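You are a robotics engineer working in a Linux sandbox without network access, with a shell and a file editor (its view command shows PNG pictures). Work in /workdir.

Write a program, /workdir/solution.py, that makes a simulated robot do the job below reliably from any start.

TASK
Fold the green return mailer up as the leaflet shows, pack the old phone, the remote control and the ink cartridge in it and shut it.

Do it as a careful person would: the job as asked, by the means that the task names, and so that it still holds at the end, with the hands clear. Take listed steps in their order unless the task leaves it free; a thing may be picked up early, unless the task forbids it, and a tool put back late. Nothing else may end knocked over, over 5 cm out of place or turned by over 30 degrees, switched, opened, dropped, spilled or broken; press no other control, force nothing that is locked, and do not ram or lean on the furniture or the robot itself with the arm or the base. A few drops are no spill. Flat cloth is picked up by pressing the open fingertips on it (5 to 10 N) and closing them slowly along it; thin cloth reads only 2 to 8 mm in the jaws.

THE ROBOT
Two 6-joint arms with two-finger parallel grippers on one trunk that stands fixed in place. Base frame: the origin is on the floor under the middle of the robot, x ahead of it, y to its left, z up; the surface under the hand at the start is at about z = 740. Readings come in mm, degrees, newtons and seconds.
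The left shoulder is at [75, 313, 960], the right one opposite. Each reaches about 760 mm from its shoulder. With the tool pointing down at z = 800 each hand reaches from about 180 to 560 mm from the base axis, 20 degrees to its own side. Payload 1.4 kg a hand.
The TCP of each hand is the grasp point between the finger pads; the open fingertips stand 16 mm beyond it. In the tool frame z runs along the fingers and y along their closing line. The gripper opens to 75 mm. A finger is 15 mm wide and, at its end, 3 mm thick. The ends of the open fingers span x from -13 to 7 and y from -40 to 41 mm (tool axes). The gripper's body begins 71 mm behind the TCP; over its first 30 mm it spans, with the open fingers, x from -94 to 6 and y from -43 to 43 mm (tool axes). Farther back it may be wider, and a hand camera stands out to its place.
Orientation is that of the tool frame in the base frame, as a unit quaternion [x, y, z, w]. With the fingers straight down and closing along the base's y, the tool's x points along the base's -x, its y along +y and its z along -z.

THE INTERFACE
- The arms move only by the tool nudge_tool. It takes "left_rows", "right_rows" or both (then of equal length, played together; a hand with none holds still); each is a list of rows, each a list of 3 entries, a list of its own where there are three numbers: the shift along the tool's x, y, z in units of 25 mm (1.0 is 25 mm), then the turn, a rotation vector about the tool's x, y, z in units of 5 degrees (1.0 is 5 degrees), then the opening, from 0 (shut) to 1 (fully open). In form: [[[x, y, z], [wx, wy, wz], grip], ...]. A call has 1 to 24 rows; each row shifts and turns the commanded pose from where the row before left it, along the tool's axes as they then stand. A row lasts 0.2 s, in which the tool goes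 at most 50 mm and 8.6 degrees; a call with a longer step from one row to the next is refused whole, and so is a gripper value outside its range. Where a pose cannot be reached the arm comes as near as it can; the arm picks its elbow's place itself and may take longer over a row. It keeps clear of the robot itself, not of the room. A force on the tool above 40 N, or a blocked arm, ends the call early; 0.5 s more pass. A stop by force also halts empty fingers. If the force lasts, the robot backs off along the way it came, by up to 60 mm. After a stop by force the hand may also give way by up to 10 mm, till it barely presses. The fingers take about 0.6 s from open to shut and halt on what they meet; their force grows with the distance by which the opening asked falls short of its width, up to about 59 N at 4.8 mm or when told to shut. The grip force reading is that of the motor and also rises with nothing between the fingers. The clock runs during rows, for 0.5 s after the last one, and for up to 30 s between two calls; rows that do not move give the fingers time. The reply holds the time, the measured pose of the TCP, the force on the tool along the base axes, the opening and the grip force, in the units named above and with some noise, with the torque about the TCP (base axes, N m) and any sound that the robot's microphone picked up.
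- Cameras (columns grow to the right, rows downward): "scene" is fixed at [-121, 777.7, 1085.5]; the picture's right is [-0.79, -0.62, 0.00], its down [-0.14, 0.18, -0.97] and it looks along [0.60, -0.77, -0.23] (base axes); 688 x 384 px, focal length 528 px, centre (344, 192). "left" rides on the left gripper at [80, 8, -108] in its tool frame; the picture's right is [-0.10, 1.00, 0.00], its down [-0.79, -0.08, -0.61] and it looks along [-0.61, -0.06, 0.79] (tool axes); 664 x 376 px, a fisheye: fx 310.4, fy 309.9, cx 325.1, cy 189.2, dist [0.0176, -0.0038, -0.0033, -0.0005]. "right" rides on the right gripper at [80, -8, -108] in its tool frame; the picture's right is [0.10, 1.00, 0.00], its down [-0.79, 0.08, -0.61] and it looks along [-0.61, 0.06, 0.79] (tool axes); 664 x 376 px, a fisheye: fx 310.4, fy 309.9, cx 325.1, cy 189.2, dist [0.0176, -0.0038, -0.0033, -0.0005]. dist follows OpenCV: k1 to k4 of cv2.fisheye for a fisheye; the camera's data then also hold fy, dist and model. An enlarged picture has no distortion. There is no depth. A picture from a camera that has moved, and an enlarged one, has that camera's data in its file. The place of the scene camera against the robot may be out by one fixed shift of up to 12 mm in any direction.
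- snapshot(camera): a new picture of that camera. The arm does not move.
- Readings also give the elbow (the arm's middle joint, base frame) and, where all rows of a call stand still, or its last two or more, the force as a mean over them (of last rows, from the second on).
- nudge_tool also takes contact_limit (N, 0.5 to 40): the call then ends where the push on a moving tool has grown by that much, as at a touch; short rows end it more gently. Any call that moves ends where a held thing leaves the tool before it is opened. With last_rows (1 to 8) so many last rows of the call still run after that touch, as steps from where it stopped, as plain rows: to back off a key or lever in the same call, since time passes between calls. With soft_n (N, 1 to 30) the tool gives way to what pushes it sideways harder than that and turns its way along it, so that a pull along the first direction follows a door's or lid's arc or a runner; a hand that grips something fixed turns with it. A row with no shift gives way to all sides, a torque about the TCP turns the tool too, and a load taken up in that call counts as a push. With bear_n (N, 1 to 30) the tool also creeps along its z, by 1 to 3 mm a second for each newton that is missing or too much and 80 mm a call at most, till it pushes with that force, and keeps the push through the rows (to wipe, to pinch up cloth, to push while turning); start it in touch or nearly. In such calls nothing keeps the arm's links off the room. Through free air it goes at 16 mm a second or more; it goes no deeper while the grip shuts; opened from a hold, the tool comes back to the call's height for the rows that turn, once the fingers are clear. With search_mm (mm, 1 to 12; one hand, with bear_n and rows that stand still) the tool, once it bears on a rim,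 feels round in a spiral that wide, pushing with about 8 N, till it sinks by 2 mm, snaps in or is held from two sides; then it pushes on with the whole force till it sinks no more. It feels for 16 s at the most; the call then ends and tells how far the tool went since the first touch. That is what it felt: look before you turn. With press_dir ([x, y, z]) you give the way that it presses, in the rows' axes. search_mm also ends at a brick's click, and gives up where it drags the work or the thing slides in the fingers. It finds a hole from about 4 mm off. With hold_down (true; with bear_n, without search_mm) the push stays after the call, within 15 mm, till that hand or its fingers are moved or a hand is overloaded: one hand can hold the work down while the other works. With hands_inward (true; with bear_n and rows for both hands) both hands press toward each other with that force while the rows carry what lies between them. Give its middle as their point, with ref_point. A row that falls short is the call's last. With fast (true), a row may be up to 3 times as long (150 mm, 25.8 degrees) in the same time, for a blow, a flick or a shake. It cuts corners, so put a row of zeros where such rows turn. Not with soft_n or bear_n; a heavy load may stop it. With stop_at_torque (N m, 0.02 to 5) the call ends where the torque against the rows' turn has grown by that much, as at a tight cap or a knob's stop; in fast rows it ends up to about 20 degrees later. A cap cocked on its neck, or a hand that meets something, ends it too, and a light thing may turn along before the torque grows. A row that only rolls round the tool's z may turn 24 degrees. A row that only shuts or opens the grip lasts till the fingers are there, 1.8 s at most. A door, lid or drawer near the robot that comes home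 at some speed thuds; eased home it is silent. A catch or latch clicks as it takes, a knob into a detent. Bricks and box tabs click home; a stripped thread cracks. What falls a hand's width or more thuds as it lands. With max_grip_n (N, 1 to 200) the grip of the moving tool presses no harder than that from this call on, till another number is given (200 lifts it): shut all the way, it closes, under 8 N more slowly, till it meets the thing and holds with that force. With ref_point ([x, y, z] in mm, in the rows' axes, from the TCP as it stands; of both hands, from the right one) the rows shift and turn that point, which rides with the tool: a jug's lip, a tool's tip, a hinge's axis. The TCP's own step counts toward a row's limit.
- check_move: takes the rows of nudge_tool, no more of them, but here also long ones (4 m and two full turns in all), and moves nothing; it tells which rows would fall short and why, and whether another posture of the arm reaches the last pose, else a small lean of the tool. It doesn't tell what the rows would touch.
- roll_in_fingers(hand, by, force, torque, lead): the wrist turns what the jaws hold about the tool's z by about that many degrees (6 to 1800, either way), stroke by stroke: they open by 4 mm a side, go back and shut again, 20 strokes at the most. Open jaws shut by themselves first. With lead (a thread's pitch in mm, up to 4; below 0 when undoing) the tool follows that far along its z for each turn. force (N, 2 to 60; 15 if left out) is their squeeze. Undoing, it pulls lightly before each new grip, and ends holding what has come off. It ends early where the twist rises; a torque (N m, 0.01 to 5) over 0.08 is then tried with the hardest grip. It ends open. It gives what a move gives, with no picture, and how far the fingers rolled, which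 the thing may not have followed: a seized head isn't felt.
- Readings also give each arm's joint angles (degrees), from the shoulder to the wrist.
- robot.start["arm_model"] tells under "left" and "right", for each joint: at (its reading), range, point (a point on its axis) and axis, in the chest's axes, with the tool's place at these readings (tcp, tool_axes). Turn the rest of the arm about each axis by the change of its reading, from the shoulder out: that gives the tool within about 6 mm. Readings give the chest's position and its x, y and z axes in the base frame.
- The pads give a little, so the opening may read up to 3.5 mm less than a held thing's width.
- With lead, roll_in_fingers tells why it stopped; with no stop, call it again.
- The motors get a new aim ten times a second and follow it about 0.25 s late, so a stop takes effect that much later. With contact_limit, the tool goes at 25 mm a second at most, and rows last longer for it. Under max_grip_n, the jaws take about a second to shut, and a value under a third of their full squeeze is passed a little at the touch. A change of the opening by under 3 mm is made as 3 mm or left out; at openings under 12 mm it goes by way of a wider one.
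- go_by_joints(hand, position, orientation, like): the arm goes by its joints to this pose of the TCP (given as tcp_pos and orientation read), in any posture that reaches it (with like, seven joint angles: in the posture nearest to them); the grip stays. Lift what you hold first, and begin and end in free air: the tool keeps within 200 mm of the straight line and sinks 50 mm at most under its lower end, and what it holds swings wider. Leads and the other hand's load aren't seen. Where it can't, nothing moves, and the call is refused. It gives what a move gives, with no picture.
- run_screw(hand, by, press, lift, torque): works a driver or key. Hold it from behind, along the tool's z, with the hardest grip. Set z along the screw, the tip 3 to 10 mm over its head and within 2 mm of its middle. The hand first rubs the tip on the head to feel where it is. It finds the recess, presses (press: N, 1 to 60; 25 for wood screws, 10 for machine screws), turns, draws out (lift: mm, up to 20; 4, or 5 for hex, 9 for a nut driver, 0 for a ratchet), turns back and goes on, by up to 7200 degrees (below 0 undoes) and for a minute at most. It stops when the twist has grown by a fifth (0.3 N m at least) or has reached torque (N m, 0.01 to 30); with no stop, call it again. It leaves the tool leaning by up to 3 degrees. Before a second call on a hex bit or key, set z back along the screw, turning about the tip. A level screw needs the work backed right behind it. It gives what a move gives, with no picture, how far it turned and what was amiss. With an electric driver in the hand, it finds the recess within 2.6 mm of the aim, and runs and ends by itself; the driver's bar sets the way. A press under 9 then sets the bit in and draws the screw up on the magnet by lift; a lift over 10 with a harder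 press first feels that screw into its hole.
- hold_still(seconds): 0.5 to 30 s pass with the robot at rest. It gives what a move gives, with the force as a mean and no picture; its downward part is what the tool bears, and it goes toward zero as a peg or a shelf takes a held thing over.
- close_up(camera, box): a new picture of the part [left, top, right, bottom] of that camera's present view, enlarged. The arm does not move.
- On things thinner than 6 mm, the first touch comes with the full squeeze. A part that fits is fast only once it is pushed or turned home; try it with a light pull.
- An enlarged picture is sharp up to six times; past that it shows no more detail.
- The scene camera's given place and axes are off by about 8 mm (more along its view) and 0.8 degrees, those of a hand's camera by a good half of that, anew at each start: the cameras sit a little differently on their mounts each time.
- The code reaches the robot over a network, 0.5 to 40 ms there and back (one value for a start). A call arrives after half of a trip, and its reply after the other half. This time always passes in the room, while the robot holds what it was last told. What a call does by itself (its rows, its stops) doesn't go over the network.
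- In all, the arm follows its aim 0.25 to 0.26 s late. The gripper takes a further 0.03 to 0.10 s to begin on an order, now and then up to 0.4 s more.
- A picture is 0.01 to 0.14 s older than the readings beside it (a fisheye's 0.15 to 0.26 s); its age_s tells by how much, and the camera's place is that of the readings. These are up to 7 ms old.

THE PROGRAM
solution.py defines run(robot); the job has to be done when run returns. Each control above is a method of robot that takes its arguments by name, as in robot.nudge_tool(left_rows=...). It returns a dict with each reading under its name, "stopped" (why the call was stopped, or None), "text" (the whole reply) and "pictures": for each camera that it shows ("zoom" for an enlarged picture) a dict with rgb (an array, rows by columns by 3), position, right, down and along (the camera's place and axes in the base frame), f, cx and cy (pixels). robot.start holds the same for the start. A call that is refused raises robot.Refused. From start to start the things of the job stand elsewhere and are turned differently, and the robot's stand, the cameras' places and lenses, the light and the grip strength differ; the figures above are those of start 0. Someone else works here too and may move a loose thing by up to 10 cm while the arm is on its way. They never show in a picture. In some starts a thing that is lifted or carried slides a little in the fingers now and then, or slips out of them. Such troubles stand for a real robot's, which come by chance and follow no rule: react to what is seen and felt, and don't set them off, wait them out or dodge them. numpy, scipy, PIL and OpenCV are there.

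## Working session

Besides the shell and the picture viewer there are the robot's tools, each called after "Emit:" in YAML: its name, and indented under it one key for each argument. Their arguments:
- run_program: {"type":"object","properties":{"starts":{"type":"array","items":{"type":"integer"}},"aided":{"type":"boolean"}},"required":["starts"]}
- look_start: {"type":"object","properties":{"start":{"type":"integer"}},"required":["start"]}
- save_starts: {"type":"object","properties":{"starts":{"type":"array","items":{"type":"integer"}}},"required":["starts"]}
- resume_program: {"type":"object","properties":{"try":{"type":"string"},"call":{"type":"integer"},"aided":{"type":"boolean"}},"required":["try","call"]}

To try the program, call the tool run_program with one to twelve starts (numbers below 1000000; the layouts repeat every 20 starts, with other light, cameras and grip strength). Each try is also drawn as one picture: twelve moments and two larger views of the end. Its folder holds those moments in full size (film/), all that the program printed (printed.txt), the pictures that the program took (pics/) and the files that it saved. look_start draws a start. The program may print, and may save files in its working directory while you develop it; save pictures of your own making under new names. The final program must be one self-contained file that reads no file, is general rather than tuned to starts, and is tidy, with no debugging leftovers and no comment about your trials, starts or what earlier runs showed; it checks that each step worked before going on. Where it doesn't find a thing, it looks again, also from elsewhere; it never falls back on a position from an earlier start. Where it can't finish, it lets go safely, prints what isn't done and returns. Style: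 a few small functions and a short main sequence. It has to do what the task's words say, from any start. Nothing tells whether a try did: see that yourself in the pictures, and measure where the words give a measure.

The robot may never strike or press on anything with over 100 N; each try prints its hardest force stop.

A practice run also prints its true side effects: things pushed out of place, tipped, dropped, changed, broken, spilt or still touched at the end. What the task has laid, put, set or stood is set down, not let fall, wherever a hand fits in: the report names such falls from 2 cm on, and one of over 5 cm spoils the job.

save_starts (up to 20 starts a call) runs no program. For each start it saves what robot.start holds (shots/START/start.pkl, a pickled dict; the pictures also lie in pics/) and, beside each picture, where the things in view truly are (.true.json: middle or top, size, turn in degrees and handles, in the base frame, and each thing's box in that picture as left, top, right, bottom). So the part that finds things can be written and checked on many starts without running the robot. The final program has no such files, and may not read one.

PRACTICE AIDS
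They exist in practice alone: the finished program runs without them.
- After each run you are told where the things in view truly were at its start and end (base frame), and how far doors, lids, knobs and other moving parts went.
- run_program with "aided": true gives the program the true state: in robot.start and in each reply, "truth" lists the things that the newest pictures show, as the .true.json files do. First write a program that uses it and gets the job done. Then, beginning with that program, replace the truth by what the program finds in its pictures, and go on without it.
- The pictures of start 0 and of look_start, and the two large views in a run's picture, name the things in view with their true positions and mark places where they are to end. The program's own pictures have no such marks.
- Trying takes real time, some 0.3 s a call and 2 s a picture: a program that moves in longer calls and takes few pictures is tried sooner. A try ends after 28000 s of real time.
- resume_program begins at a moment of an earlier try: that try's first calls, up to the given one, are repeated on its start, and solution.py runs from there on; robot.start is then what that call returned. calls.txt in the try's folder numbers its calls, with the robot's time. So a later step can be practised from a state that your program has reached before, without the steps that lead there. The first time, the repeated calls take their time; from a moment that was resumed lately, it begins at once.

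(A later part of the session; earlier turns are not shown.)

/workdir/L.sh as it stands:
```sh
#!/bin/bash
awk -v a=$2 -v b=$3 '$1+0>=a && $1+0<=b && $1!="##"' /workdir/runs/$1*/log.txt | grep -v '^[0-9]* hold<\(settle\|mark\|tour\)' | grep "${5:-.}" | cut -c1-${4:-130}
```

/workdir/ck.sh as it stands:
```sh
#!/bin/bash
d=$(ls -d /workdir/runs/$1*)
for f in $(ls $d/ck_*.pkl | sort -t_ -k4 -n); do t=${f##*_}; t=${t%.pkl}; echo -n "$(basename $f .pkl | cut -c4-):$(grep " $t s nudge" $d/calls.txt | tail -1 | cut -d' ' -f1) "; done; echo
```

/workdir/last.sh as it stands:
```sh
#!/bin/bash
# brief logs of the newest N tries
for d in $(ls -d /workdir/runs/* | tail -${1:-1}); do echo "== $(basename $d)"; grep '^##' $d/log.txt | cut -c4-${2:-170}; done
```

```bash
cd /workdir && cat eye.py
```

```text
from arm import *
# ------------------------------------------------------------------ cameras

def project(picture, points):
    """Pixels of points that are given in the camera's frame."""
    centre = (picture["cx"] - 0.5, picture["cy"] - 0.5)
    if picture.get("model") != "fisheye":
        return points[..., :2] / np.maximum(points[..., 2:], 1e-3) * picture["f"] + centre
    r = np.maximum(np.hypot(points[..., 0], points[..., 1]), 1e-9)
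    t = np.minimum(np.arctan2(r, points[..., 2]), 1.6)
    scale = t * np.polyval([*picture["dist"][::-1], 1], t * t) / r
    return points[..., :2] * scale[..., None] * (picture["f"], picture["fy"]) + centre


def rays(picture, pixels):
    """Unit rays of a hand camera's pixels, in the camera's frame."""
    m = (np.asarray(pixels, float) + 0.5 - (picture["cx"], picture["cy"])) / (picture["f"], picture["fy"])
    r = t = np.maximum(np.linalg.norm(m, axis=-1), 1e-9)
    for _ in range(6):
        t = r / np.polyval([*picture["dist"][::-1], 1], t * t)
    return np.concatenate([m * (np.sin(t) / r)[..., None], np.cos(t)[..., None]], -1)


def sample(image, pixels):
    pixels = pixels.astype(np.float32)
    return cv2.remap(image, pixels[..., 0], pixels[..., 1], cv2.INTER_LINEAR)


def colours(picture):
    """How green and how wooden each pixel is, from 0 to 1, and its brightness against the table's."""
    if "colours" not in picture:
        rgb = cv2.GaussianBlur(picture["rgb"].astype(np.float32), (0, 0), 0.7) + 2
        tint, light = np.log(rgb[..., ::2] / rgb[..., 1:2]), rgb.mean(2)
        gripper = rgb[325:365, 260:400].mean((0, 1))
        wood = np.log(gripper[::2] / gripper[1]) + (0.15, -0.25)
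        for _ in range(3):
            table = (np.linalg.norm(tint - wood, axis=2) < 0.14) & (light > np.percentile(light, 60))
            check(table.any(), "the camera sees no table")
            wood = np.median(tint[table], 0)
        red, blue = np.moveaxis(tint - wood, 2, 0)
        picture["colours"] = np.dstack([np.clip((-0.27 - red) / 0.16, 0, 1) * (blue < 0.3),
                                        np.clip((0.19 - np.hypot(red, 0.8 * blue)) / 0.08, 0, 1),
                                        light / np.median(light[table])]).astype(np.float32)
    return picture["colours"]


# --------------------------------------------------------------- flat blank

CARD = 2.8
HALF_OUTLINE = [
    (-119, 0), (-120.5, 5.5), (-124.5, 9.5), (-129.7, 11), (-129.7, 95.3), (-127.4, 97), (-125.4, 122.8),
    (-111.4, 147), (-64, 147), (-60.1, 143), (-60.1, 97), (-57.5, 104), (-57.5, 172), (-53.2, 172.5),
    (-50.6, 249.3), (50.6, 249.3), (53.2, 172.5), (57.5, 172), (57.5, 104), (60.1, 97), (60.1, 143), (64, 147),
    (111.4, 147), (125.4, 122.8), (127.4, 97), (130.3, 94), (130.6, 88), (132.5, 88), (137.5, 105),
    (143.7, 116), (152.7, 127.4), (165.7, 139.8), (179, 150.7), (209.5, 150.7), (233.2, 87.6), (239.5, 87.4),
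    (240.3, 82.4), (285.5, 82.4), (293, 80.8), (299.8, 76.4), (304.2, 69.8), (305.7, 62.4), (305.7, 0)]


def mirrored(half):
    return np.array(half + [(u, -v) for u, v in half[::-1] if v], float)


OUTLINE = mirrored(HALF_OUTLINE)


def along_edges(polygon, step):
    """Points along a polygon's sides, with their outward normals."""
    sense = np.sign(cv2.contourArea(polygon.astype(np.float32), True))
    points, normals = [], []
    for a, b in zip(polygon, np.roll(polygon, -1, 0)):
        length = np.linalg.norm(b - a)
        if length >= 6:
            n, d = max(1, int((length - 3) / step)), (b - a) / length
            points += [(*(a + d * (1.5 + (i + 0.5) / n * (length - 3))), 0) for i in range(n)]
            normals += [(sense * d[1], -sense * d[0], 0)] * n
    return np.array(points), np.array(normals)


def fit_blank(picture, pose, spans=(30, 18, 10, 5, 3)):
    """Refine the flat blank's pose in the camera's frame on its outline: pose, covariance, edge count."""
    points, normals = along_edges(OUTLINE, 4)
    points = points + CARD * Z
    image, first = colours(picture), pose
    for span in spans:
        p = project(picture, apply(pose, points))
        along = project(picture, apply(pose, points + np.cross(Z, normals))) - p
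        out = project(picture, apply(pose, points + normals)) - p
        n = along[:, ::-1] * (1, -1) / (np.linalg.norm(along, axis=1, keepdims=True) + 1e-9)
        n *= np.sign((n * out).sum(1, keepdims=True))
        s = np.arange(-span - 6, span + 6.1, 0.5)
        strip, s = sample(image, p[:, None] + s[:, None] * n[:, None]), s[12:-12]

        def mean(channel, a, b):
            return np.mean([strip[:, 12 + d:12 + d + len(s), channel] for d in range(a, b + 1)], 0)

        drop = np.clip(mean(0, -3, -1) - mean(0, 1, 3), 0, 1)
        score = drop * (mean(0, -8, -2) * mean(1, 6, 12) > 0.4) * (1 - 0.5 * np.abs(s) / span)
        near = drop * (np.abs(s - s[score.argmax(1), None]) <= 1.5)
        seen = score.max(1) > 0.2
        if seen.sum() < 20:
            return pose, None, 0
        found = (p + n * ((near * s).sum(1) / (near.sum(1) + 1e-9))[:, None])[seen]

        def misses(x):
            moved = twist(x) @ pose
            return np.r_[((project(picture, apply(moved, points[seen])) - found) * n[seen]).sum(1),
                         gap(first, moved) / (60, 60, 60, 10, 10, 10)]

        x, left, spread = minimise(misses, np.zeros(6), max(0.5, span / 6), 2)
        pose = twist(x) @ pose
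    return pose, spread, int((np.abs(left[:-6]) < 0.8).sum())


def never_dark(pictures):
    """Each pixel's greatest brightness, with green counted as bright: it is low on the hand's own fingers."""
    return np.max([colours(p) @ np.float32([0.45, 0, 1]) for p in pictures], 0)


def finger_tips(pictures, arm):
    """Pixels of the two open fingertips."""
    light = never_dark(pictures)
    tips = []
    for x, y in project(pictures[0], apply(inv(arm.given_mount), FINGER_TIPS)):
        left, top = int(x) - 30, int(y) - 30
        patch = cv2.resize(light[top:top + 70, left:left + 60], None, fx=4, fy=4, interpolation=cv2.INTER_CUBIC)
        dark = patch < (np.percentile(patch, 5) + np.percentile(patch, 70)) / 2
        _, labels, stats, _ = cv2.connectedComponentsWithStats(dark.astype(np.uint8))
        rows, columns = np.nonzero(labels == 1 + stats[1:, cv2.CC_STAT_AREA].argmax())
        end = rows < rows.min() + 12
        tips.append((left + (columns[end].mean() + 0.5) / 4 - 0.5, top + rows.min() / 4 - 0.5))
    return np.array(tips)


FINGER_TIPS = np.array([(6, -39.4, TIP), (6, 39.4, TIP)])
ERROR_SIZE = np.array([0.7, 0.7, 0.7, 2, 2, 2, 3, 3, 2, 0.5, 0.5, 0.5, 3, 3, 3, 0.5, 0.5, 0.5])


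def calibrate(rig, views, tips, box):
    """Fit both arms' errors and the blank's pose to views of the flat blank."""
    floor = np.diag([0.6, 0.6, 0.6, 0.15, 0.15, 0.15]) ** 2
    weights = [np.linalg.cholesky(np.linalg.inv(view["spread"] + floor)).T for view in views]

    def misses(x):
        for i, name in enumerate(HANDS):
            rig[name].set_errors(x[3 + 18 * i:21 + 18 * i].copy())
        out = [x[3:] / np.tile(ERROR_SIZE, 2)]
        for view, weight in zip(views, weights):
            off = inv(rig.camera(view)) @ planar(*x[:3]) @ inv(view["blank"])
            out.append(weight @ gap(np.eye(4), off))
        for name, (picture, pixels) in tips.items():
            out.append((project(picture, apply(inv(rig[name].mount), FINGER_TIPS)) - pixels).ravel() / 0.4)
        return np.concatenate(out)

    x = np.r_[box[0, 3], box[1, 3], heading(box), rig["left"].errors, rig["right"].errors]
    x, left, _ = minimise(misses, minimise(misses, x, 30, 1)[0], 3, 2)
    return planar(*x[:3]), left
```

```bash
cd /workdir && ls -la --time-style=full-iso runs/073_start25 | head -50 | awk '{print $5,$7,$9}' | tr '\n' ';' | cut -c1-1500; echo; ./last.sh 3 150; ./ck.sh 073_start25
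```

```text
  ;4096 19:29:42.347844733 .;4096 19:20:00.471870865 ..;13572 00:00:00.000000000 calls.txt;2009849 19:20:27.871869634 ck_s1_33.4.pkl;2009960 19:21:45.483866149 ck_s4_142.6.pkl;2010234 19:24:54.161689285 ck_t10_485.7.pkl;2010229 19:25:10.704338354 ck_t11_519.2.pkl;2010265 19:25:46.306112724 ck_t12_581.5.pkl;2010360 19:26:22.490885430 ck_t13_646.8.pkl;2010487 19:27:35.982850057 ck_t15_744.5.pkl;2010468 19:28:32.024258747 ck_t17_815.3.pkl;2009963 19:20:46.611868793 ck_t2_59.4.pkl;2009958 19:21:00.755316336 ck_t3_81.5.pkl;2009980 19:22:31.858878363 ck_t5_227.2.pkl;2010042 19:23:03.239164375 ck_t6_287.9.pkl;2010092 19:23:35.643861202 ck_t7_349.4.pkl;2010131 19:24:05.318497548 ck_t8_399.9.pkl;2010163 19:24:36.374178082 ck_t9_451.1.pkl;8008224 19:20:26.787869683 d01_survey.pkl;3498325 19:20:46.248658690 d02_track.pkl;3498325 19:21:00.398889081 d03_track.pkl;14012565 19:21:44.011866215 d04_survey.pkl;3498372 19:22:31.458152833 d05_track.pkl;3498471 19:23:02.874845950 d06_track.pkl;3498529 19:23:35.229661362 d07_track.pkl;3498568 19:24:04.944188113 d08_track.pkl;3498626 19:24:35.993799603 d09_track.pkl;3498713 19:24:53.719857695 d10_track.pkl;3498755 19:25:10.267568661 d11_track.pkl;3498738 19:25:45.903804404 d12_track.pkl;3498837 19:26:22.060678227 d13_track.pkl;1750151 19:26:48.002829082 d14_track.pkl;3498900 19:27:35.095850448 d15_track.pkl;1750222 19:27:42.585517637 d16_track.pkl;3498987 19:28:31.203397465 d17_track.pkl;1750222 19:28:37.589452730 d18_track.pkl;947 19:29:21.2237730

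== 073_start25
survey n8 [294 57 -3] off [-8.7 -1.2 -0.9] max 2.6 rms 0.88 tips 1.3
plan [348.   0.] edge 380
57 lay_out [337 8 0] e-0.3,-0.8,0.5 q0.98 
79 lay_out [344 3 0] e-0.7,-0.7,0.0 q0.98 
survey n16 [343 3 0] off [-10.5  -2.6  -1. ] max 4.5 rms 1.25 tips 2.0
225 crease_flaps [343 5 -1] e-0.5,1.0,-0.0 q0.98 F=83/82
285 crease_flaps [342 5 -1] e0.5,-0.5,-0.0 q0.98 lbe=88/88
347 crease_flaps [342 8 -1] e0.4,1.5,-0.0 q0.98 rbe=91/88
397 crease_flaps [339 7 0] e-0.1,0.4,-0.0 q0.98 
448 crease_flaps [337 7 -1] e0.9,0.9,-0.0 q0.98 
SAY curling the left side: the flap did not come up
484 crease_flaps [337 8 0] e0.4,0.9,0.5 q0.98 lo=0/0 li=-2/0
SAY curling the left side: the flap did not come up
517 crease_flaps [337 9 0] e0.9,-0.1,0.5 q0.98 lo=-1/0 li=0/0
579 crease_flaps [338 6 0] e0.5,1.4,-0.0 q0.97 lo=25/25 li=35/33
644 crease_flaps [337 11 0] e0.9,-0.1,0.5 q0.96 ro=33/26 ri=12/33
684 build_side<build_tray [360 13 -1] e-0.4,-0.2,1.0 q0.93 lo=23/24 li=34/33 ro=30/25 ri=14/33
! roll<build_side ['stopped in row 8 (left hand): the held thing left the tool; the commanded pose is now the ']
! roll<build_side ['stopped in row 3 (left hand): the held thing left the tool; the commanded pose is now the ']
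! hold<roll ['stopped in row 3 (left hand): the held thing left the tool; the commanded pose is now the ']
741 build_tray [375 19 -6] e-1.5,1.0,-1.0 q0.93 B=90/90 lo=108/90 li=100/99 ro=30/24 ri=12/32
756 build_side<build_tray [378 21 -6] e3.1,5.0,-0.5 q0.91 ro=20/24 ri=37/32 lo=96/90
! hold<roll ['stopped in row 2 (right hand): the held thing left the tool; the commanded pose is now the']
SAY rolling the right side: the tabs did not click
812 build_tray [343 13 2] e3.6,0.9,0.5 q0.96 B=90/89 ro=48/51 ri=107/77
827 build_side<build_tray [344 12 2] e3.7,0.9,0.5 q0.93 ro=48/51 ri=128/77
! latch<build_side ['right hand out of reach, approached as far as the arm can: row 2 (row 2: the arm would mee']
SAY rolling the right side: a move was cut short: row 2 (row 2: the arm would meet the robot's body; short by 3.0 mm and 1.0 degrees)
! let_go<back_off ['right hand out of reach, approached as far as the arm can: row 1 (row 1: the arm would mee']
! let_go<back_off ['right hand out of reach, approached as far as the arm can: row 1 (row 1: the arm would mee']
! let_go<back_off ['right hand out of reach, approached as far as the arm can: row 1 (row 1: the arm would mee']
! park<track ['right hand out of reach, approached as far as the arm can: row 1 (row 1: the arm would mee']
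878 build_tray [344 12 2] e-6.5,-5.9,-1.5 q0.93 ro=48/90 ri=128/91 B=90/89 lt=80/76
FAILED a move was cut short: row 1 (row 1: the arm would meet the robot's body; short by 43.0 mm and 1.0 degrees) [('build_tray', 1157), ('attempt'
== 073_start32
survey n8 [251 9 0] off [1.8 2.  0.7] max 2.7 rms 0.81 tips 0.8
plan [340. -32.] edge 340
60 lay_out [325 -26 0] e1.6,-0.9,-0.5 q0.96 
83 lay_out [334 -31 0] e0.0,-2.0,-0.5 q0.96 
survey n15 [333 -30 0] off [1.5 2.2 0.3] max 4.4 rms 1.29 tips 1.6
! prise<start ['right hand out of reach, approached as far as the arm can: row 2 (row 2: the arm would mee']
SAY folding the front wall: a move was cut short: row 2 (row 2: the arm would meet the robot's body; short by 10.0 mm and 0.0 degrees)
! let_go<back_off ['right hand out of reach, approached as far as the arm can: row 1 (row 1: the arm would mee']
152 crease_flaps [334 -29 0] e1.0,1.0,0.0 q0.96 F=0/0
! prise<start ['right hand out of reach, approached as far as the arm can: row 2 (row 2: the arm would mee']
SAY folding the front wall: a move was cut short: row 2 (row 2: the arm would meet the robot's body; short by 5.0 mm and 1.0 degrees)
172 crease_flaps [334 -30 0] e1.0,0.0,0.0 q0.96 F=-0/0
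! prise<start ['right hand out of reach, approached as far as the arm can: row 3 (row 3: the arm would mee']
SAY folding the front wall: a move was cut short: row 3 (row 3: the arm would meet the robot's body; short by 5.0 mm and 1.0 degrees)
193 crease_flaps [334 -30 0] e0.5,0.0,0.0 q0.96 F=-2/0
! prise<start ['right hand out of reach, approached as far as the arm can: row 1 (row 1: the arm would mee']
SAY folding the front wall: a move was cut short: row 1 (row 1: the arm would meet the robot's body; short by 5.0 mm and 1.0 degrees)
214 crease_flaps [335 -30 0] e1.5,0.0,0.0 q0.96 F=-2/0
FAILED folding the front wall [('crease_flaps', 1054), ('attempt', 754), ('check', 23)]
== 073_start36
survey n8 [378 -148 17] off [4.5 8.8 1.2] max 3.6 rms 1.06 tips 1.0
plan [336. -64.] edge 244
59 lay_out [341 -80 3] e-2.5,-1.8,-0.0 q0.97 
81 lay_out [338 -68 1] e-1.2,-0.7,-0.0 q0.98 
survey n15 [336 -66 2] off [-0.5  9.   1.7] max 5.7 rms 1.59 tips 1.7
SAY folding the front wall: the flap did not come up
168 crease_flaps [336 -66 2] e2.0,0.1,0.0 q0.98 
FAILED the right hand cannot reach [ 296. -107.  890.] [('crease_flaps', 1054), ('attempt', 753), ('track', 1545)]
s1_33.4:32 t2_59.4:55 t3_81.5:78 s4_142.6:129 t5_227.2:172 t6_287.9:212 t7_349.4:252 t8_399.9:276 t9_451.1:300 t10_485.7:322 t11_519.2:344 t12_581.5:387 t13_646.8:432 t15_744.5:502 t17_815.3:553 
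```

```bash
cd /workdir && ./L.sh 073_start25 646 880 150
```

```text
650 approach<pinch L[87 95 78] o[-1 0 -4] w28.8 
652 settle<pinch L[86 98 78] o[-2 3 -4] w28.8 
653 settle<pinch L[85 96 80] o[-3 1 -2] w28.8 
655 pinch<raise_back_wall L[85 96 22] o[-3 0 0] w28.8 
656 squeeze<pinch L[86 95 21] o[-2 -1 -1] w1.9 lbe=90
657 raise_back_wall<build_side L[86 95 23] o[-1 0 0] w1.9 B=2
660 raise_back_wall<build_side L[50 98 37] o[-12 3 -1] w1.9 box=[333 18 741 -1 0] B=44
661 hold<raise_back_wall L[51 98 37] o[-12 2 -1] w1.9 R[-16 -255 220] o[0 0 0] w74.6 
664 approach<pinch R[68 -97 101] o[-2 -1 -4] w31.7 
666 settle<pinch R[70 -97 104] o[0 -1 0] w28.8 
667 pinch<raise_back_wall R[68 -98 44] o[-3 -2 -1] w28.8 
669 squeeze<pinch R[70 -96 43] o[-1 0 -1] w2.2 
671 raise_back_wall<build_side R[118 -96 43] o[2 -1 -1] w2.2 L[111 96 36] o[-8 3 -2] w1.9 box=[382 18 741 -1 0]
672 let_go<raise_back_wall L[68 96 37] o[-6 3 -1] w1.9 
673 hold<let_go L[68 98 32] o[-6 5 -6] w19.8 box=[378 18 742 -1 1]
675 let_go<raise_back_wall L[14 91 97] o[1 -2 1] w19.8 
676 park<let_go L[18 88 145] o[5 -5 5] w19.8 
679 park<let_go L[-47 251 219] o[5 1 -1] w74.9 
680 raise_back_wall<build_side R[63 -96 44] o[-5 -1 -1] w2.2 box=[371 16 741 -1 0]
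683 raise_back_wall<build_side R[28 -96 42] o[-8 -1 1] w2.2 B=90
684 hold<raise_back_wall L[-53 251 219] o[-1 1 -1] w74.9 R[28 -96 42] o[-8 -1 1] w2.2 
688 roll<build_side L[-7 252 42] o[-7 -2 -1] w61.8 
690 roll<build_side L[-6 209 45] o[-6 -5 1] w61.8 li=35 lo=28
691 roll<build_side L[-4 183 61] o[-4 -4 1] w61.8 li=39 lo=44
693 roll<build_side L[-3 136 79] o[-4 -2 0] w61.8 lt=4 li=43 lo=71
695 roll<build_side L[-3 109 82] o[-3 -4 2] w61.8 lo=87
696 roll<build_side L[-3 87 78] o[-3 -5 3] w61.8 lt=10 li=61 lo=90
697 roll<build_side L[1 73 72] o[0 -3 5] w62.1 lt=12 li=73
700 roll<build_side L[0 71 55] o[0 0 0] w55.0 box=[372 14 741 -1 0] lt=7 li=109
700 roll<build_side L[1 73 55] o[0 -1 -1] w55.0 
702 roll<build_side L[-2 73 42] o[-2 -3 -2] w45.8 box=[371 12 742 0 0] rbe=90 li=127
704 roll<build_side L[-2 76 33] o[-2 -4 0] w39.0 lt=11 li=135
705 roll<build_side L[0 81 25] o[0 0 0] w27.8 lt=32 li=128
706 roll<build_side L[0 82 24] o[0 -4 3] w27.8 
707 roll<build_side L[1 82 23] o[0 -10 1] w27.5 
708 hold<roll L[1 89 22] o[0 0 0] w11.5 lt=55 li=122
710 latch<build_side L[10 91 21] o[-5 -3 2] w11.2 box=[376 14 742 -2 0] rbe=88 lt=57
712 squeeze<latch L[11 93 21] o[-4 -2 2] w9.0 lt=60 li=120
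713 latch<build_side L[12 94 17] o[-3 0 5] w9.0 f[-5 1 20] lt=63 li=117
714 hold<latch L[12 94 16] o[-3 0 5] w9.0 f[-3 1 20] R[42 -99 44] o[-5 -4 2] w1.9 
715 latch<build_side L[11 94 15] o[-4 0 3] w9.0 f[-5 2 27] lt=67 li=113
716 hold<latch L[11 94 15] o[-4 0 3] w9.0 f[-4 1 28] R[42 -99 44] o[-5 -4 2] w1.9 
717 latch<build_side L[9 95 11] o[-6 1 0] w9.0 f[-3 0 28] lt=70 li=110
718 hold<latch L[9 95 11] o[-6 1 0] w9.0 f[-4 0 28] R[42 -99 44] o[-5 -4 2] w1.9 
719 latch<build_side L[7 96 9] o[-8 2 -2] w9.0 f[-4 0 29] lt=72 li=108
720 hold<latch L[7 96 9] o[-8 2 -2] w9.3 f[-4 1 30] R[42 -99 44] o[-5 -4 2] w1.9 
721 latch<build_side L[7 96 9] o[-8 1 -3] w9.3 f[-5 0 30] lt=75 li=105
721 hold<latch L[7 96 8] o[-7 2 -3] w9.3 f[-6 0 31] R[42 -99 44] o[-5 -4 2] w1.9 lt=78 li=102
722 latch<build_side L[6 97 7] o[-9 2 -4] w9.3 f[-4 -1 32] lt=80 li=100 click, click
723 hold<latch L[6 97 7] o[-9 2 -4] w9.3 f[-4 -1 33] R[42 -99 44] o[-5 -4 2] w1.9 
725 latch<build_side L[13 94 18] o[-2 -1 -2] w9.3 
726 let_go<latch L[13 94 18] o[-2 -1 -2] w9.3 
727 hold<let_go L[14 94 20] o[-1 -1 0] w27.2 
728 let_go<latch L[-32 91 91] o[2 -3 1] w27.2 
729 park<let_go L[-28 88 142] o[5 -7 5] w27.2 
732 park<let_go L[-41 250 218] o[3 1 -2] w74.9 F=88
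734 let_go<build_side R[51 -95 52] o[4 -1 10] w1.9 box=[388 19 749 -3 3]
735 hold<let_go R[53 -93 54] o[6 1 12] w19.8 box=[388 20 741 -3 0] ro=24
737 let_go<build_side R[0 -82 120] o[14 12 19] w19.8 
738 park<let_go R[-2 -86 163] o[13 8 23] w19.8 
741 park<let_go R[-35 -249 223] o[0 0 3] w74.9 
748 approach<pinch L[-32 96 74] o[-7 1 -4] w34.9 
749 settle<pinch L[-25 96 77] o[-1 2 -2] w34.9 
750 settle<pinch L[-25 94 78] o[-1 0 -1] w34.9 
752 pinch<build_side L[7 96 27] o[-3 1 -2] w34.9 
755 squeeze<pinch L[11 94 29] o[1 -1 -1] w9.0 box=[385 19 742 -5 0]
756 build_side<build_tray L[10 93 28] o[0 -1 -2] w9.0 
761 roll<build_side R[-10 -255 37] o[-10 0 -4] w62.1 
763 roll<build_side R[-6 -212 41] o[-6 3 0] w62.1 ro=29
764 roll<build_side R[-4 -188 58] o[-5 2 1] w62.1 ro=45 ri=37
766 roll<build_side R[-1 -136 80] o[-2 2 1] w62.1 ro=75 ri=41
768 roll<build_side R[-1 -109 84] o[-1 4 4] w62.1 ro=90 rbe=90
769 roll<build_side R[1 -86 82] o[1 6 7] w62.1 rt=9 ri=60
770 roll<build_side R[4 -75 73] o[3 1 6] w62.1 box=[387 21 741 -5 0] rt=12 ri=74
772 roll<build_side R[3 -73 57] o[3 0 1] w55.0 rt=10 ri=104
773 roll<build_side R[2 -75 44] o[2 0 0] w48.3 ri=123
775 roll<build_side R[1 -80 31] o[1 0 -1] w38.1 box=[387 24 741 -6 0] rt=8 ri=140
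776 roll<build_side R[1 -85 26] o[1 1 6] w28.8 rt=22 ri=136
777 roll<build_side R[2 -85 26] o[2 7 4] w28.5 
779 hold<roll R[2 -93 25] o[0 0 0] w10.6 rt=55 ri=122
781 latch<build_side R[9 -94 22] o[-6 0 3] w11.8 box=[389 23 742 -5 0]
782 squeeze<latch R[9 -94 22] o[-6 0 3] w11.8 
784 latch<build_side R[9 -96 16] o[-5 -1 4] w9.0 f[-3 -3 19] rt=60 ri=119
784 hold<latch L[10 95 29] o[3 2 0] w9.0 R[9 -96 16] o[-5 -1 4] w9.0 f[-4 -2 18] 
786 latch<build_side R[9 -96 14] o[-6 -1 3] w9.0 f[-4 -2 25] rt=63 ri=117
786 hold<latch L[10 95 29] o[3 2 0] w9.0 R[9 -96 14] o[-6 -1 3] w9.0 f[-4 -1 25] rt=64 ri=116
788 latch<build_side R[7 -97 12] o[-7 -2 1] w8.6 f[-4 0 28] rt=66 ri=113
789 hold<latch L[10 95 29] o[3 2 0] w9.0 R[8 -97 12] o[-7 -2 1] w8.6 f[-3 0 27] 
790 latch<build_side R[6 -98 9] o[-9 -4 -3] w8.6 f[-3 -1 29] 
790 hold<latch L[10 95 29] o[3 2 0] w9.0 R[6 -98 9] o[-9 -4 -3] w8.6 f[-4 -1 29] 
792 latch<build_side R[4 -99 7] o[-10 -4 -4] w8.6 f[-4 -1 31] 
792 hold<latch L[10 95 29] o[3 2 0] w9.0 R[4 -99 7] o[-10 -4 -4] w8.6 f[-3 0 31] 
793 latch<build_side R[4 -99 7] o[-10 -5 -5] w8.6 f[-6 -3 34] 
794 hold<latch L[10 95 29] o[3 2 0] w9.0 R[4 -100 6] o[-10 -5 -5] w8.6 f[-6 -2 34] 
796 latch<build_side R[11 -94 19] o[-4 0 0] w8.6 
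797 let_go<back_off L[11 95 30] o[4 2 1] w9.0 
798 hold<let_go L[17 93 33] o[9 0 3] w27.2 lt=78
799 let_go<back_off L[-18 85 104] o[14 -6 16] w27.2 
800 park<let_go L[-18 85 158] o[14 -7 20] w27.2 
803 park<let_go L[-82 239 227] o[2 -2 7] w74.9 box=[391 24 743 -5 1]
805 let_go<back_off R[12 -93 21] o[-3 1 1] w8.6 
806 hold<let_go R[12 -93 21] o[-3 1 2] w26.6 box=[390 16 742 -4 0] rt=53 ri=112
808 let_go<back_off R[-24 -92 75] o[1 2 -1] w26.6 box=[362 13 769 -9 15] rt=51
808 park<let_go R[-22 -88 140] o[3 6 3] w26.9 box=[354 15 828 -4 20] ri=113
812 park<let_go R[-24 -253 219] o[5 1 -2] w74.6 box=[350 15 741 2 0] ro=51 rt=37 ri=77
819 approach<pinch L[-28 97 75] o[-4 2 -3] w33.0 
820 settle<pinch L[-24 97 78] o[1 2 -1] w33.0 
822 settle<pinch L[-24 94 79] o[1 -1 0] w33.0 
823 pinch<build_side L[7 97 27] o[-3 3 -2] w33.0 
826 squeeze<pinch L[11 94 29] o[1 -1 -1] w9.0 li=102
827 build_side<build_tray L[10 93 28] o[0 -1 -1] w9.0 
832 roll<build_side R[-10 -167 42] o[-10 3 3] w62.4 rt=48 rbe=88 ri=71
833 roll<build_side R[-6 -118 54] o[-5 11 15] w62.7 box=[352 16 741 2 0] ro=86 rt=51 ri=66
834 roll<build_side R[-5 -112 54] o[-5 8 14] w62.7 ro=90 rbe=90
835 roll<build_side R[-3 -110 56] o[-3 9 15] w62.4 box=[354 18 741 3 0] rt=59
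836 roll<build_side R[5 -102 57] o[5 5 16] w62.4 box=[360 27 741 4 0] rt=67
837 roll<build_side R[6 -83 52] o[6 12 14] w62.4 ro=77 rt=40 rbe=88 ri=78
838 roll<build_side R[0 -72 67] o[0 4 0] w62.4 rfe=88
841 roll<build_side R[-1 -70 57] o[-1 3 1] w55.7 ro=80 rt=33 ri=88
843 roll<build_side R[-1 -68 43] o[-1 7 -2] w49.0 ro=86 rt=42 ri=96
844 roll<build_side R[-2 -76 29] o[-3 5 -3] w37.1 ro=88 rt=49 ri=106
845 roll<build_side R[-3 -79 18] o[-3 6 -2] w28.2 rt=53 ri=112
846 roll<build_side R[-3 -86 18] o[-4 6 -4] w28.2 box=[358 25 741 4 0] ri=117
849 hold<roll R[-4 -86 18] o[-4 6 -4] w10.6 ro=90 rt=58 rbe=90 ri=120 rfe=90
850 latch<build_side R[1 -87 15] o[-13 7 -4] w10.2 rt=60
852 squeeze<latch R[1 -87 16] o[-13 7 -3] w9.0 
853 latch<build_side R[0 -88 13] o[-14 6 2] w9.0 f[-5 -3 21] rt=61 ri=118
854 hold<latch L[13 102 28] o[4 6 -2] w9.0 R[0 -88 13] o[-14 6 2] w9.0 f[-6 -2 20] 
855 latch<build_side R[-1 -88 11] o[-15 6 0] w9.0 f[-6 0 26] 
856 hold<latch L[13 102 27] o[4 6 -2] w9.0 R[-1 -88 11] o[-15 6 0] w8.6 f[-8 -1 27] 
857 latch<build_side R[-2 -89 9] o[-17 5 -2] w8.6 f[-7 1 29] 
858 hold<latch L[13 102 27] o[4 6 -2] w9.0 R[-2 -89 8] o[-17 5 -2] w8.6 f[-7 1 29] rt=63 ri=117
859 latch<build_side R[-3 -89 7] o[-17 5 -4] w8.6 f[-7 0 30] 
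860 hold<latch L[13 102 27] o[4 6 -2] w9.0 R[-3 -89 7] o[-17 5 -4] w8.6 f[-8 0 29] 
861 latch<build_side R[-4 -90 6] o[-18 4 -5] w9.0 f[-8 1 32] 
861 hold<latch L[13 102 27] o[4 6 -2] w9.0 R[-4 -90 6] o[-18 4 -5] w9.0 f[-8 0 32] 
862 latch<build_side R[-5 -91 5] o[0 0 0] w8.6 f[-6 1 32] 
864 let_go<back_off L[14 102 29] o[5 6 -1] w9.0 rt=65 ri=115
865 hold<let_go L[12 97 29] o[3 1 -1] w26.9 lt=77
866 let_go<back_off L[-28 92 88] o[3 -3 1] w26.9 rt=68 ri=112
867 park<let_go L[-26 89 140] o[5 -6 3] w26.9 
870 park<let_go L[-16 251 219] o[2 0 -1] w74.6 
871 let_go<back_off R[-5 -91 5] o[0 0 0] w9.0 
872 let_go<back_off R[-5 -91 5] o[0 0 0] w9.0 rt=69 ri=111
874 hold<let_go R[-3 -100 3] o[1 -8 -2] w27.2 box=[360 21 763 4 13] rt=89 ri=91 F=86 click, click
874 let_go<back_off R[-3 -100 3] o[0 0 0] w27.2 
876 let_go<back_off R[-3 -100 3] o[0 0 0] w27.2 
877 hold<let_go R[-2 -106 3] o[1 -6 0] w44.5 box=[360 21 765 4 14]
877 let_go<back_off R[-2 -106 3] o[0 0 0] w44.5 
878 park<track R[-1 -106 3] o[0 0 0] w44.5 
```

```bash
cd /workdir && ./L.sh 073_start25 142 620 120 'prise' | grep -v settle | cut -d' ' -f1,3- | awk '{printf "%s; ", $0} /w7[45].* *$/ && 0 {print ""}' | fold -w 4000 | head -c 5200; echo; ./L.sh 073_start36 130 165 120 prise| cut -d' ' -f1,3-
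```

```text
145 L[-105 47 69] o[-5 7 -2] w74.6 ; 146 L[-102 42 6] o[-3 3 -1] w74.6 ; 154 L[-99 37 3] o[0 -2 3] w74.6 ; 155 L[-100 37 2] o[-1 -2 2] w74.2 f[-1 2 20] ; 161 L[-100 37 2] o[-1 -2 1] w72.0 f[-1 2 19] ; 163 L[-98 37 2] o[0 -2 2] w67.2 f[-1 2 16] ; 164 L[-99 37 6] o[-4 -2 1] w62.7 f[-5 2 18] F=5; 167 L[-91 38 23] o[-2 -2 4] w62.4 f[-4 2 18] F=33; 168 L[-91 38 27] o[-3 -1 6] w62.4 ; 169 L[-91 39 28] o[-2 0 6] w74.9 F=11; 171 L[-105 41 42] o[-6 2 -1] w74.9 ; 230 L[78 130 68] o[-9 4 -5] w57.0 ; 232 L[83 127 7] o[-5 1 -2] w57.0 ; 239 L[86 129 2] o[-2 2 0] w57.0 ; 240 L[85 129 0] o[-3 3 -2] w57.0 f[2 -2 21] ; 247 L[85 130 0] o[-3 3 -2] w45.4 f[-1 -1 19] box=[354 11 742 0 0]; 248 L[83 127 1] o[-4 6 -2] w45.4 f[-2 5 17] ; 249 L[84 126 4] o[-4 6 -1] w45.4 f[-2 4 18] lbe=6; 252 L[85 119 17] o[-3 2 1] w45.1 f[-2 4 17] lbe=34; 253 L[88 119 23] o[0 2 5] w37.8 lbe=12; 255 L[89 122 29] o[1 5 10] w74.6 box=[353 9 741 0 0]; 256 L[86 125 45] o[-2 8 -3] w74.6 ; 291 R[77 -130 67] o[-10 -4 -6] w56.0 ; 293 R[84 -127 7] o[-4 -1 -2] w56.0 ; 300 R[85 -128 2] o[-3 -2 0] w56.0 ; 301 R[83 -128 0] o[-4 -2 -2] w56.0 f[2 3 20] ; 307 R[83 -128 0] o[-4 -2 -3] w47.0 f[-2 0 19] box=[352 5 742 0 0]; 308 R[82 -125 0] o[-6 -4 -2] w47.0 f[-2 -3 17] ; 310 R[82 -125 3] o[-5 -3 -2] w47.0 f[-3 -2 17] rbe=6; 313 R[83 -117 15] o[-4 0 0] w46.7 f[-6 -4 17] rbe=34; 314 R[87 -118 23] o[-1 -1 4] w36.2 rbe=12; 316 R[90 -120 28] o[2 -2 9] w74.9 box=[352 8 742 0 0]; 317 R[85 -125 45] o[-3 -8 -3] w74.9 ; 454 L[2 220 69] o[-3 1 -2] w74.9 ; 456 L[1 219 6] o[-4 0 -1] w74.9 ; 462 L[6 218 1] o[0 0 1] w74.9 ; 464 L[6 220 0] o[0 1 -1] w74.9 f[2 -1 18] ; 470 L[6 219 0] o[0 0 -1] w72.3 f[-1 1 20] ; 471 L[6 219 0] o[0 2 -1] w69.1 f[-2 0 18] box=[347 12 742 0 0]; 473 L[6 214 3] o[0 -2 -2] w56.0 f[0 1 15] ; 476 L[7 205 19] o[1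 0 0] w55.4 f[-3 3 18] ; 489 L[-2 222 70] o[-7 3 -1] w73.9 ; 490 L[1 220 7] o[-5 1 0] w73.9 ; 497 L[6 218 1] o[0 0 1] w73.9 ; 498 L[5 219 0] o[-1 0 -1] w73.9 f[2 -1 18] ; 504 L[5 219 0] o[-1 1 -1] w71.4 f[0 1 19] ; 505 L[5 220 0] o[-1 2 -1] w71.4 f[-2 1 20] ; 507 L[6 214 3] o[0 -3 -2] w55.0 f[-4 1 15] box=[347 13 742 0 0]; 510 L[7 205 18] o[1 1 0] w54.4 f[-4 3 17] ; 522 L[-4 222 70] o[-9 3 -1] w73.0 ; 524 L[1 220 7] o[-5 1 0] w73.0 ; 529 L[4 219 1] o[-2 1 1] w73.0 ; 530 L[3 220 0] o[-3 2 -1] w73.0 f[-1 0 19] ; 536 L[3 220 0] o[-3 2 -1] w70.4 f[-2 2 20] ; 538 L[4 221 0] o[-2 4 -1] w70.4 f[-1 1 18] ; 539 L[4 219 3] o[-2 2 -1] w64.6 f[-3 3 16] li=4; 542 L[5 208 23] o[-1 1 2] w64.3 f[-4 4 18] li=36; 543 L[7 208 28] o[1 0 4] w57.3 li=13; 544 L[7 208 29] o[1 0 5] w74.9 ; 546 L[5 224 44] o[-1 5 -3] w74.9 ; 584 R[-4 -224 70] o[-9 -5 -1] w74.9 ; 586 R[1 -222 6] o[-5 -3 -1] w74.9 ; 594 R[4 -219 1] o[-2 0 1] w74.9 ; 595 R[4 -220 -1] o[-2 -1 -1] w74.9 f[0 1 18] ; 601 R[3 -221 -1] o[-3 -1 -1] w69.1 f[-2 -1 19] box=[347 5 742 1 0]; 603 R[3 -219 0] o[-2 -3 -1] w67.5 f[-2 -3 17] ; 604 R[4 -219 3] o[-2 -4 -1] w67.5 f[-2 -4 16] ri=6; 607 R[4 -209 22] o[-2 0 0] w67.2 f[-4 -3 16] ri=37; 608 R[3 -211 28] o[-3 -2 3] w66.6 rt=6 ri=32; 609 R[5 -211 29] o[-1 -2 4] w74.6 rt=-1 ri=13; 611 R[4 -224 44] o[-2 -5 -2] w74.6 ; 
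142 R[-106 -45 70] o[-6 -6 -1] w74.6 
144 R[-103 -43 6] o[-4 -4 -1] w74.6 
146 R[-100 -39 7] o[0 0 0] w74.6 
147 R[-100 -38 2] o[-1 1 2] w74.5 
148 R[-100 -38 2] o[-1 1 1] w74.5 f[0 0 22] 
154 R[-101 -38 2] o[-2 1 1] w72.2 f[-1 0 22] 
156 R[-98 -38 2] o[0 1 1] w65.2 f[-2 -1 19] box=[335 -75 742 0 0] cart=[478 104 748 87 0]
157 R[-94 -38 5] o[0 1 1] w57.5 f[-4 -1 19] 
160 R[-88 -37 18] o[-2 2 1] w56.8 f[-4 -2 18] 
```

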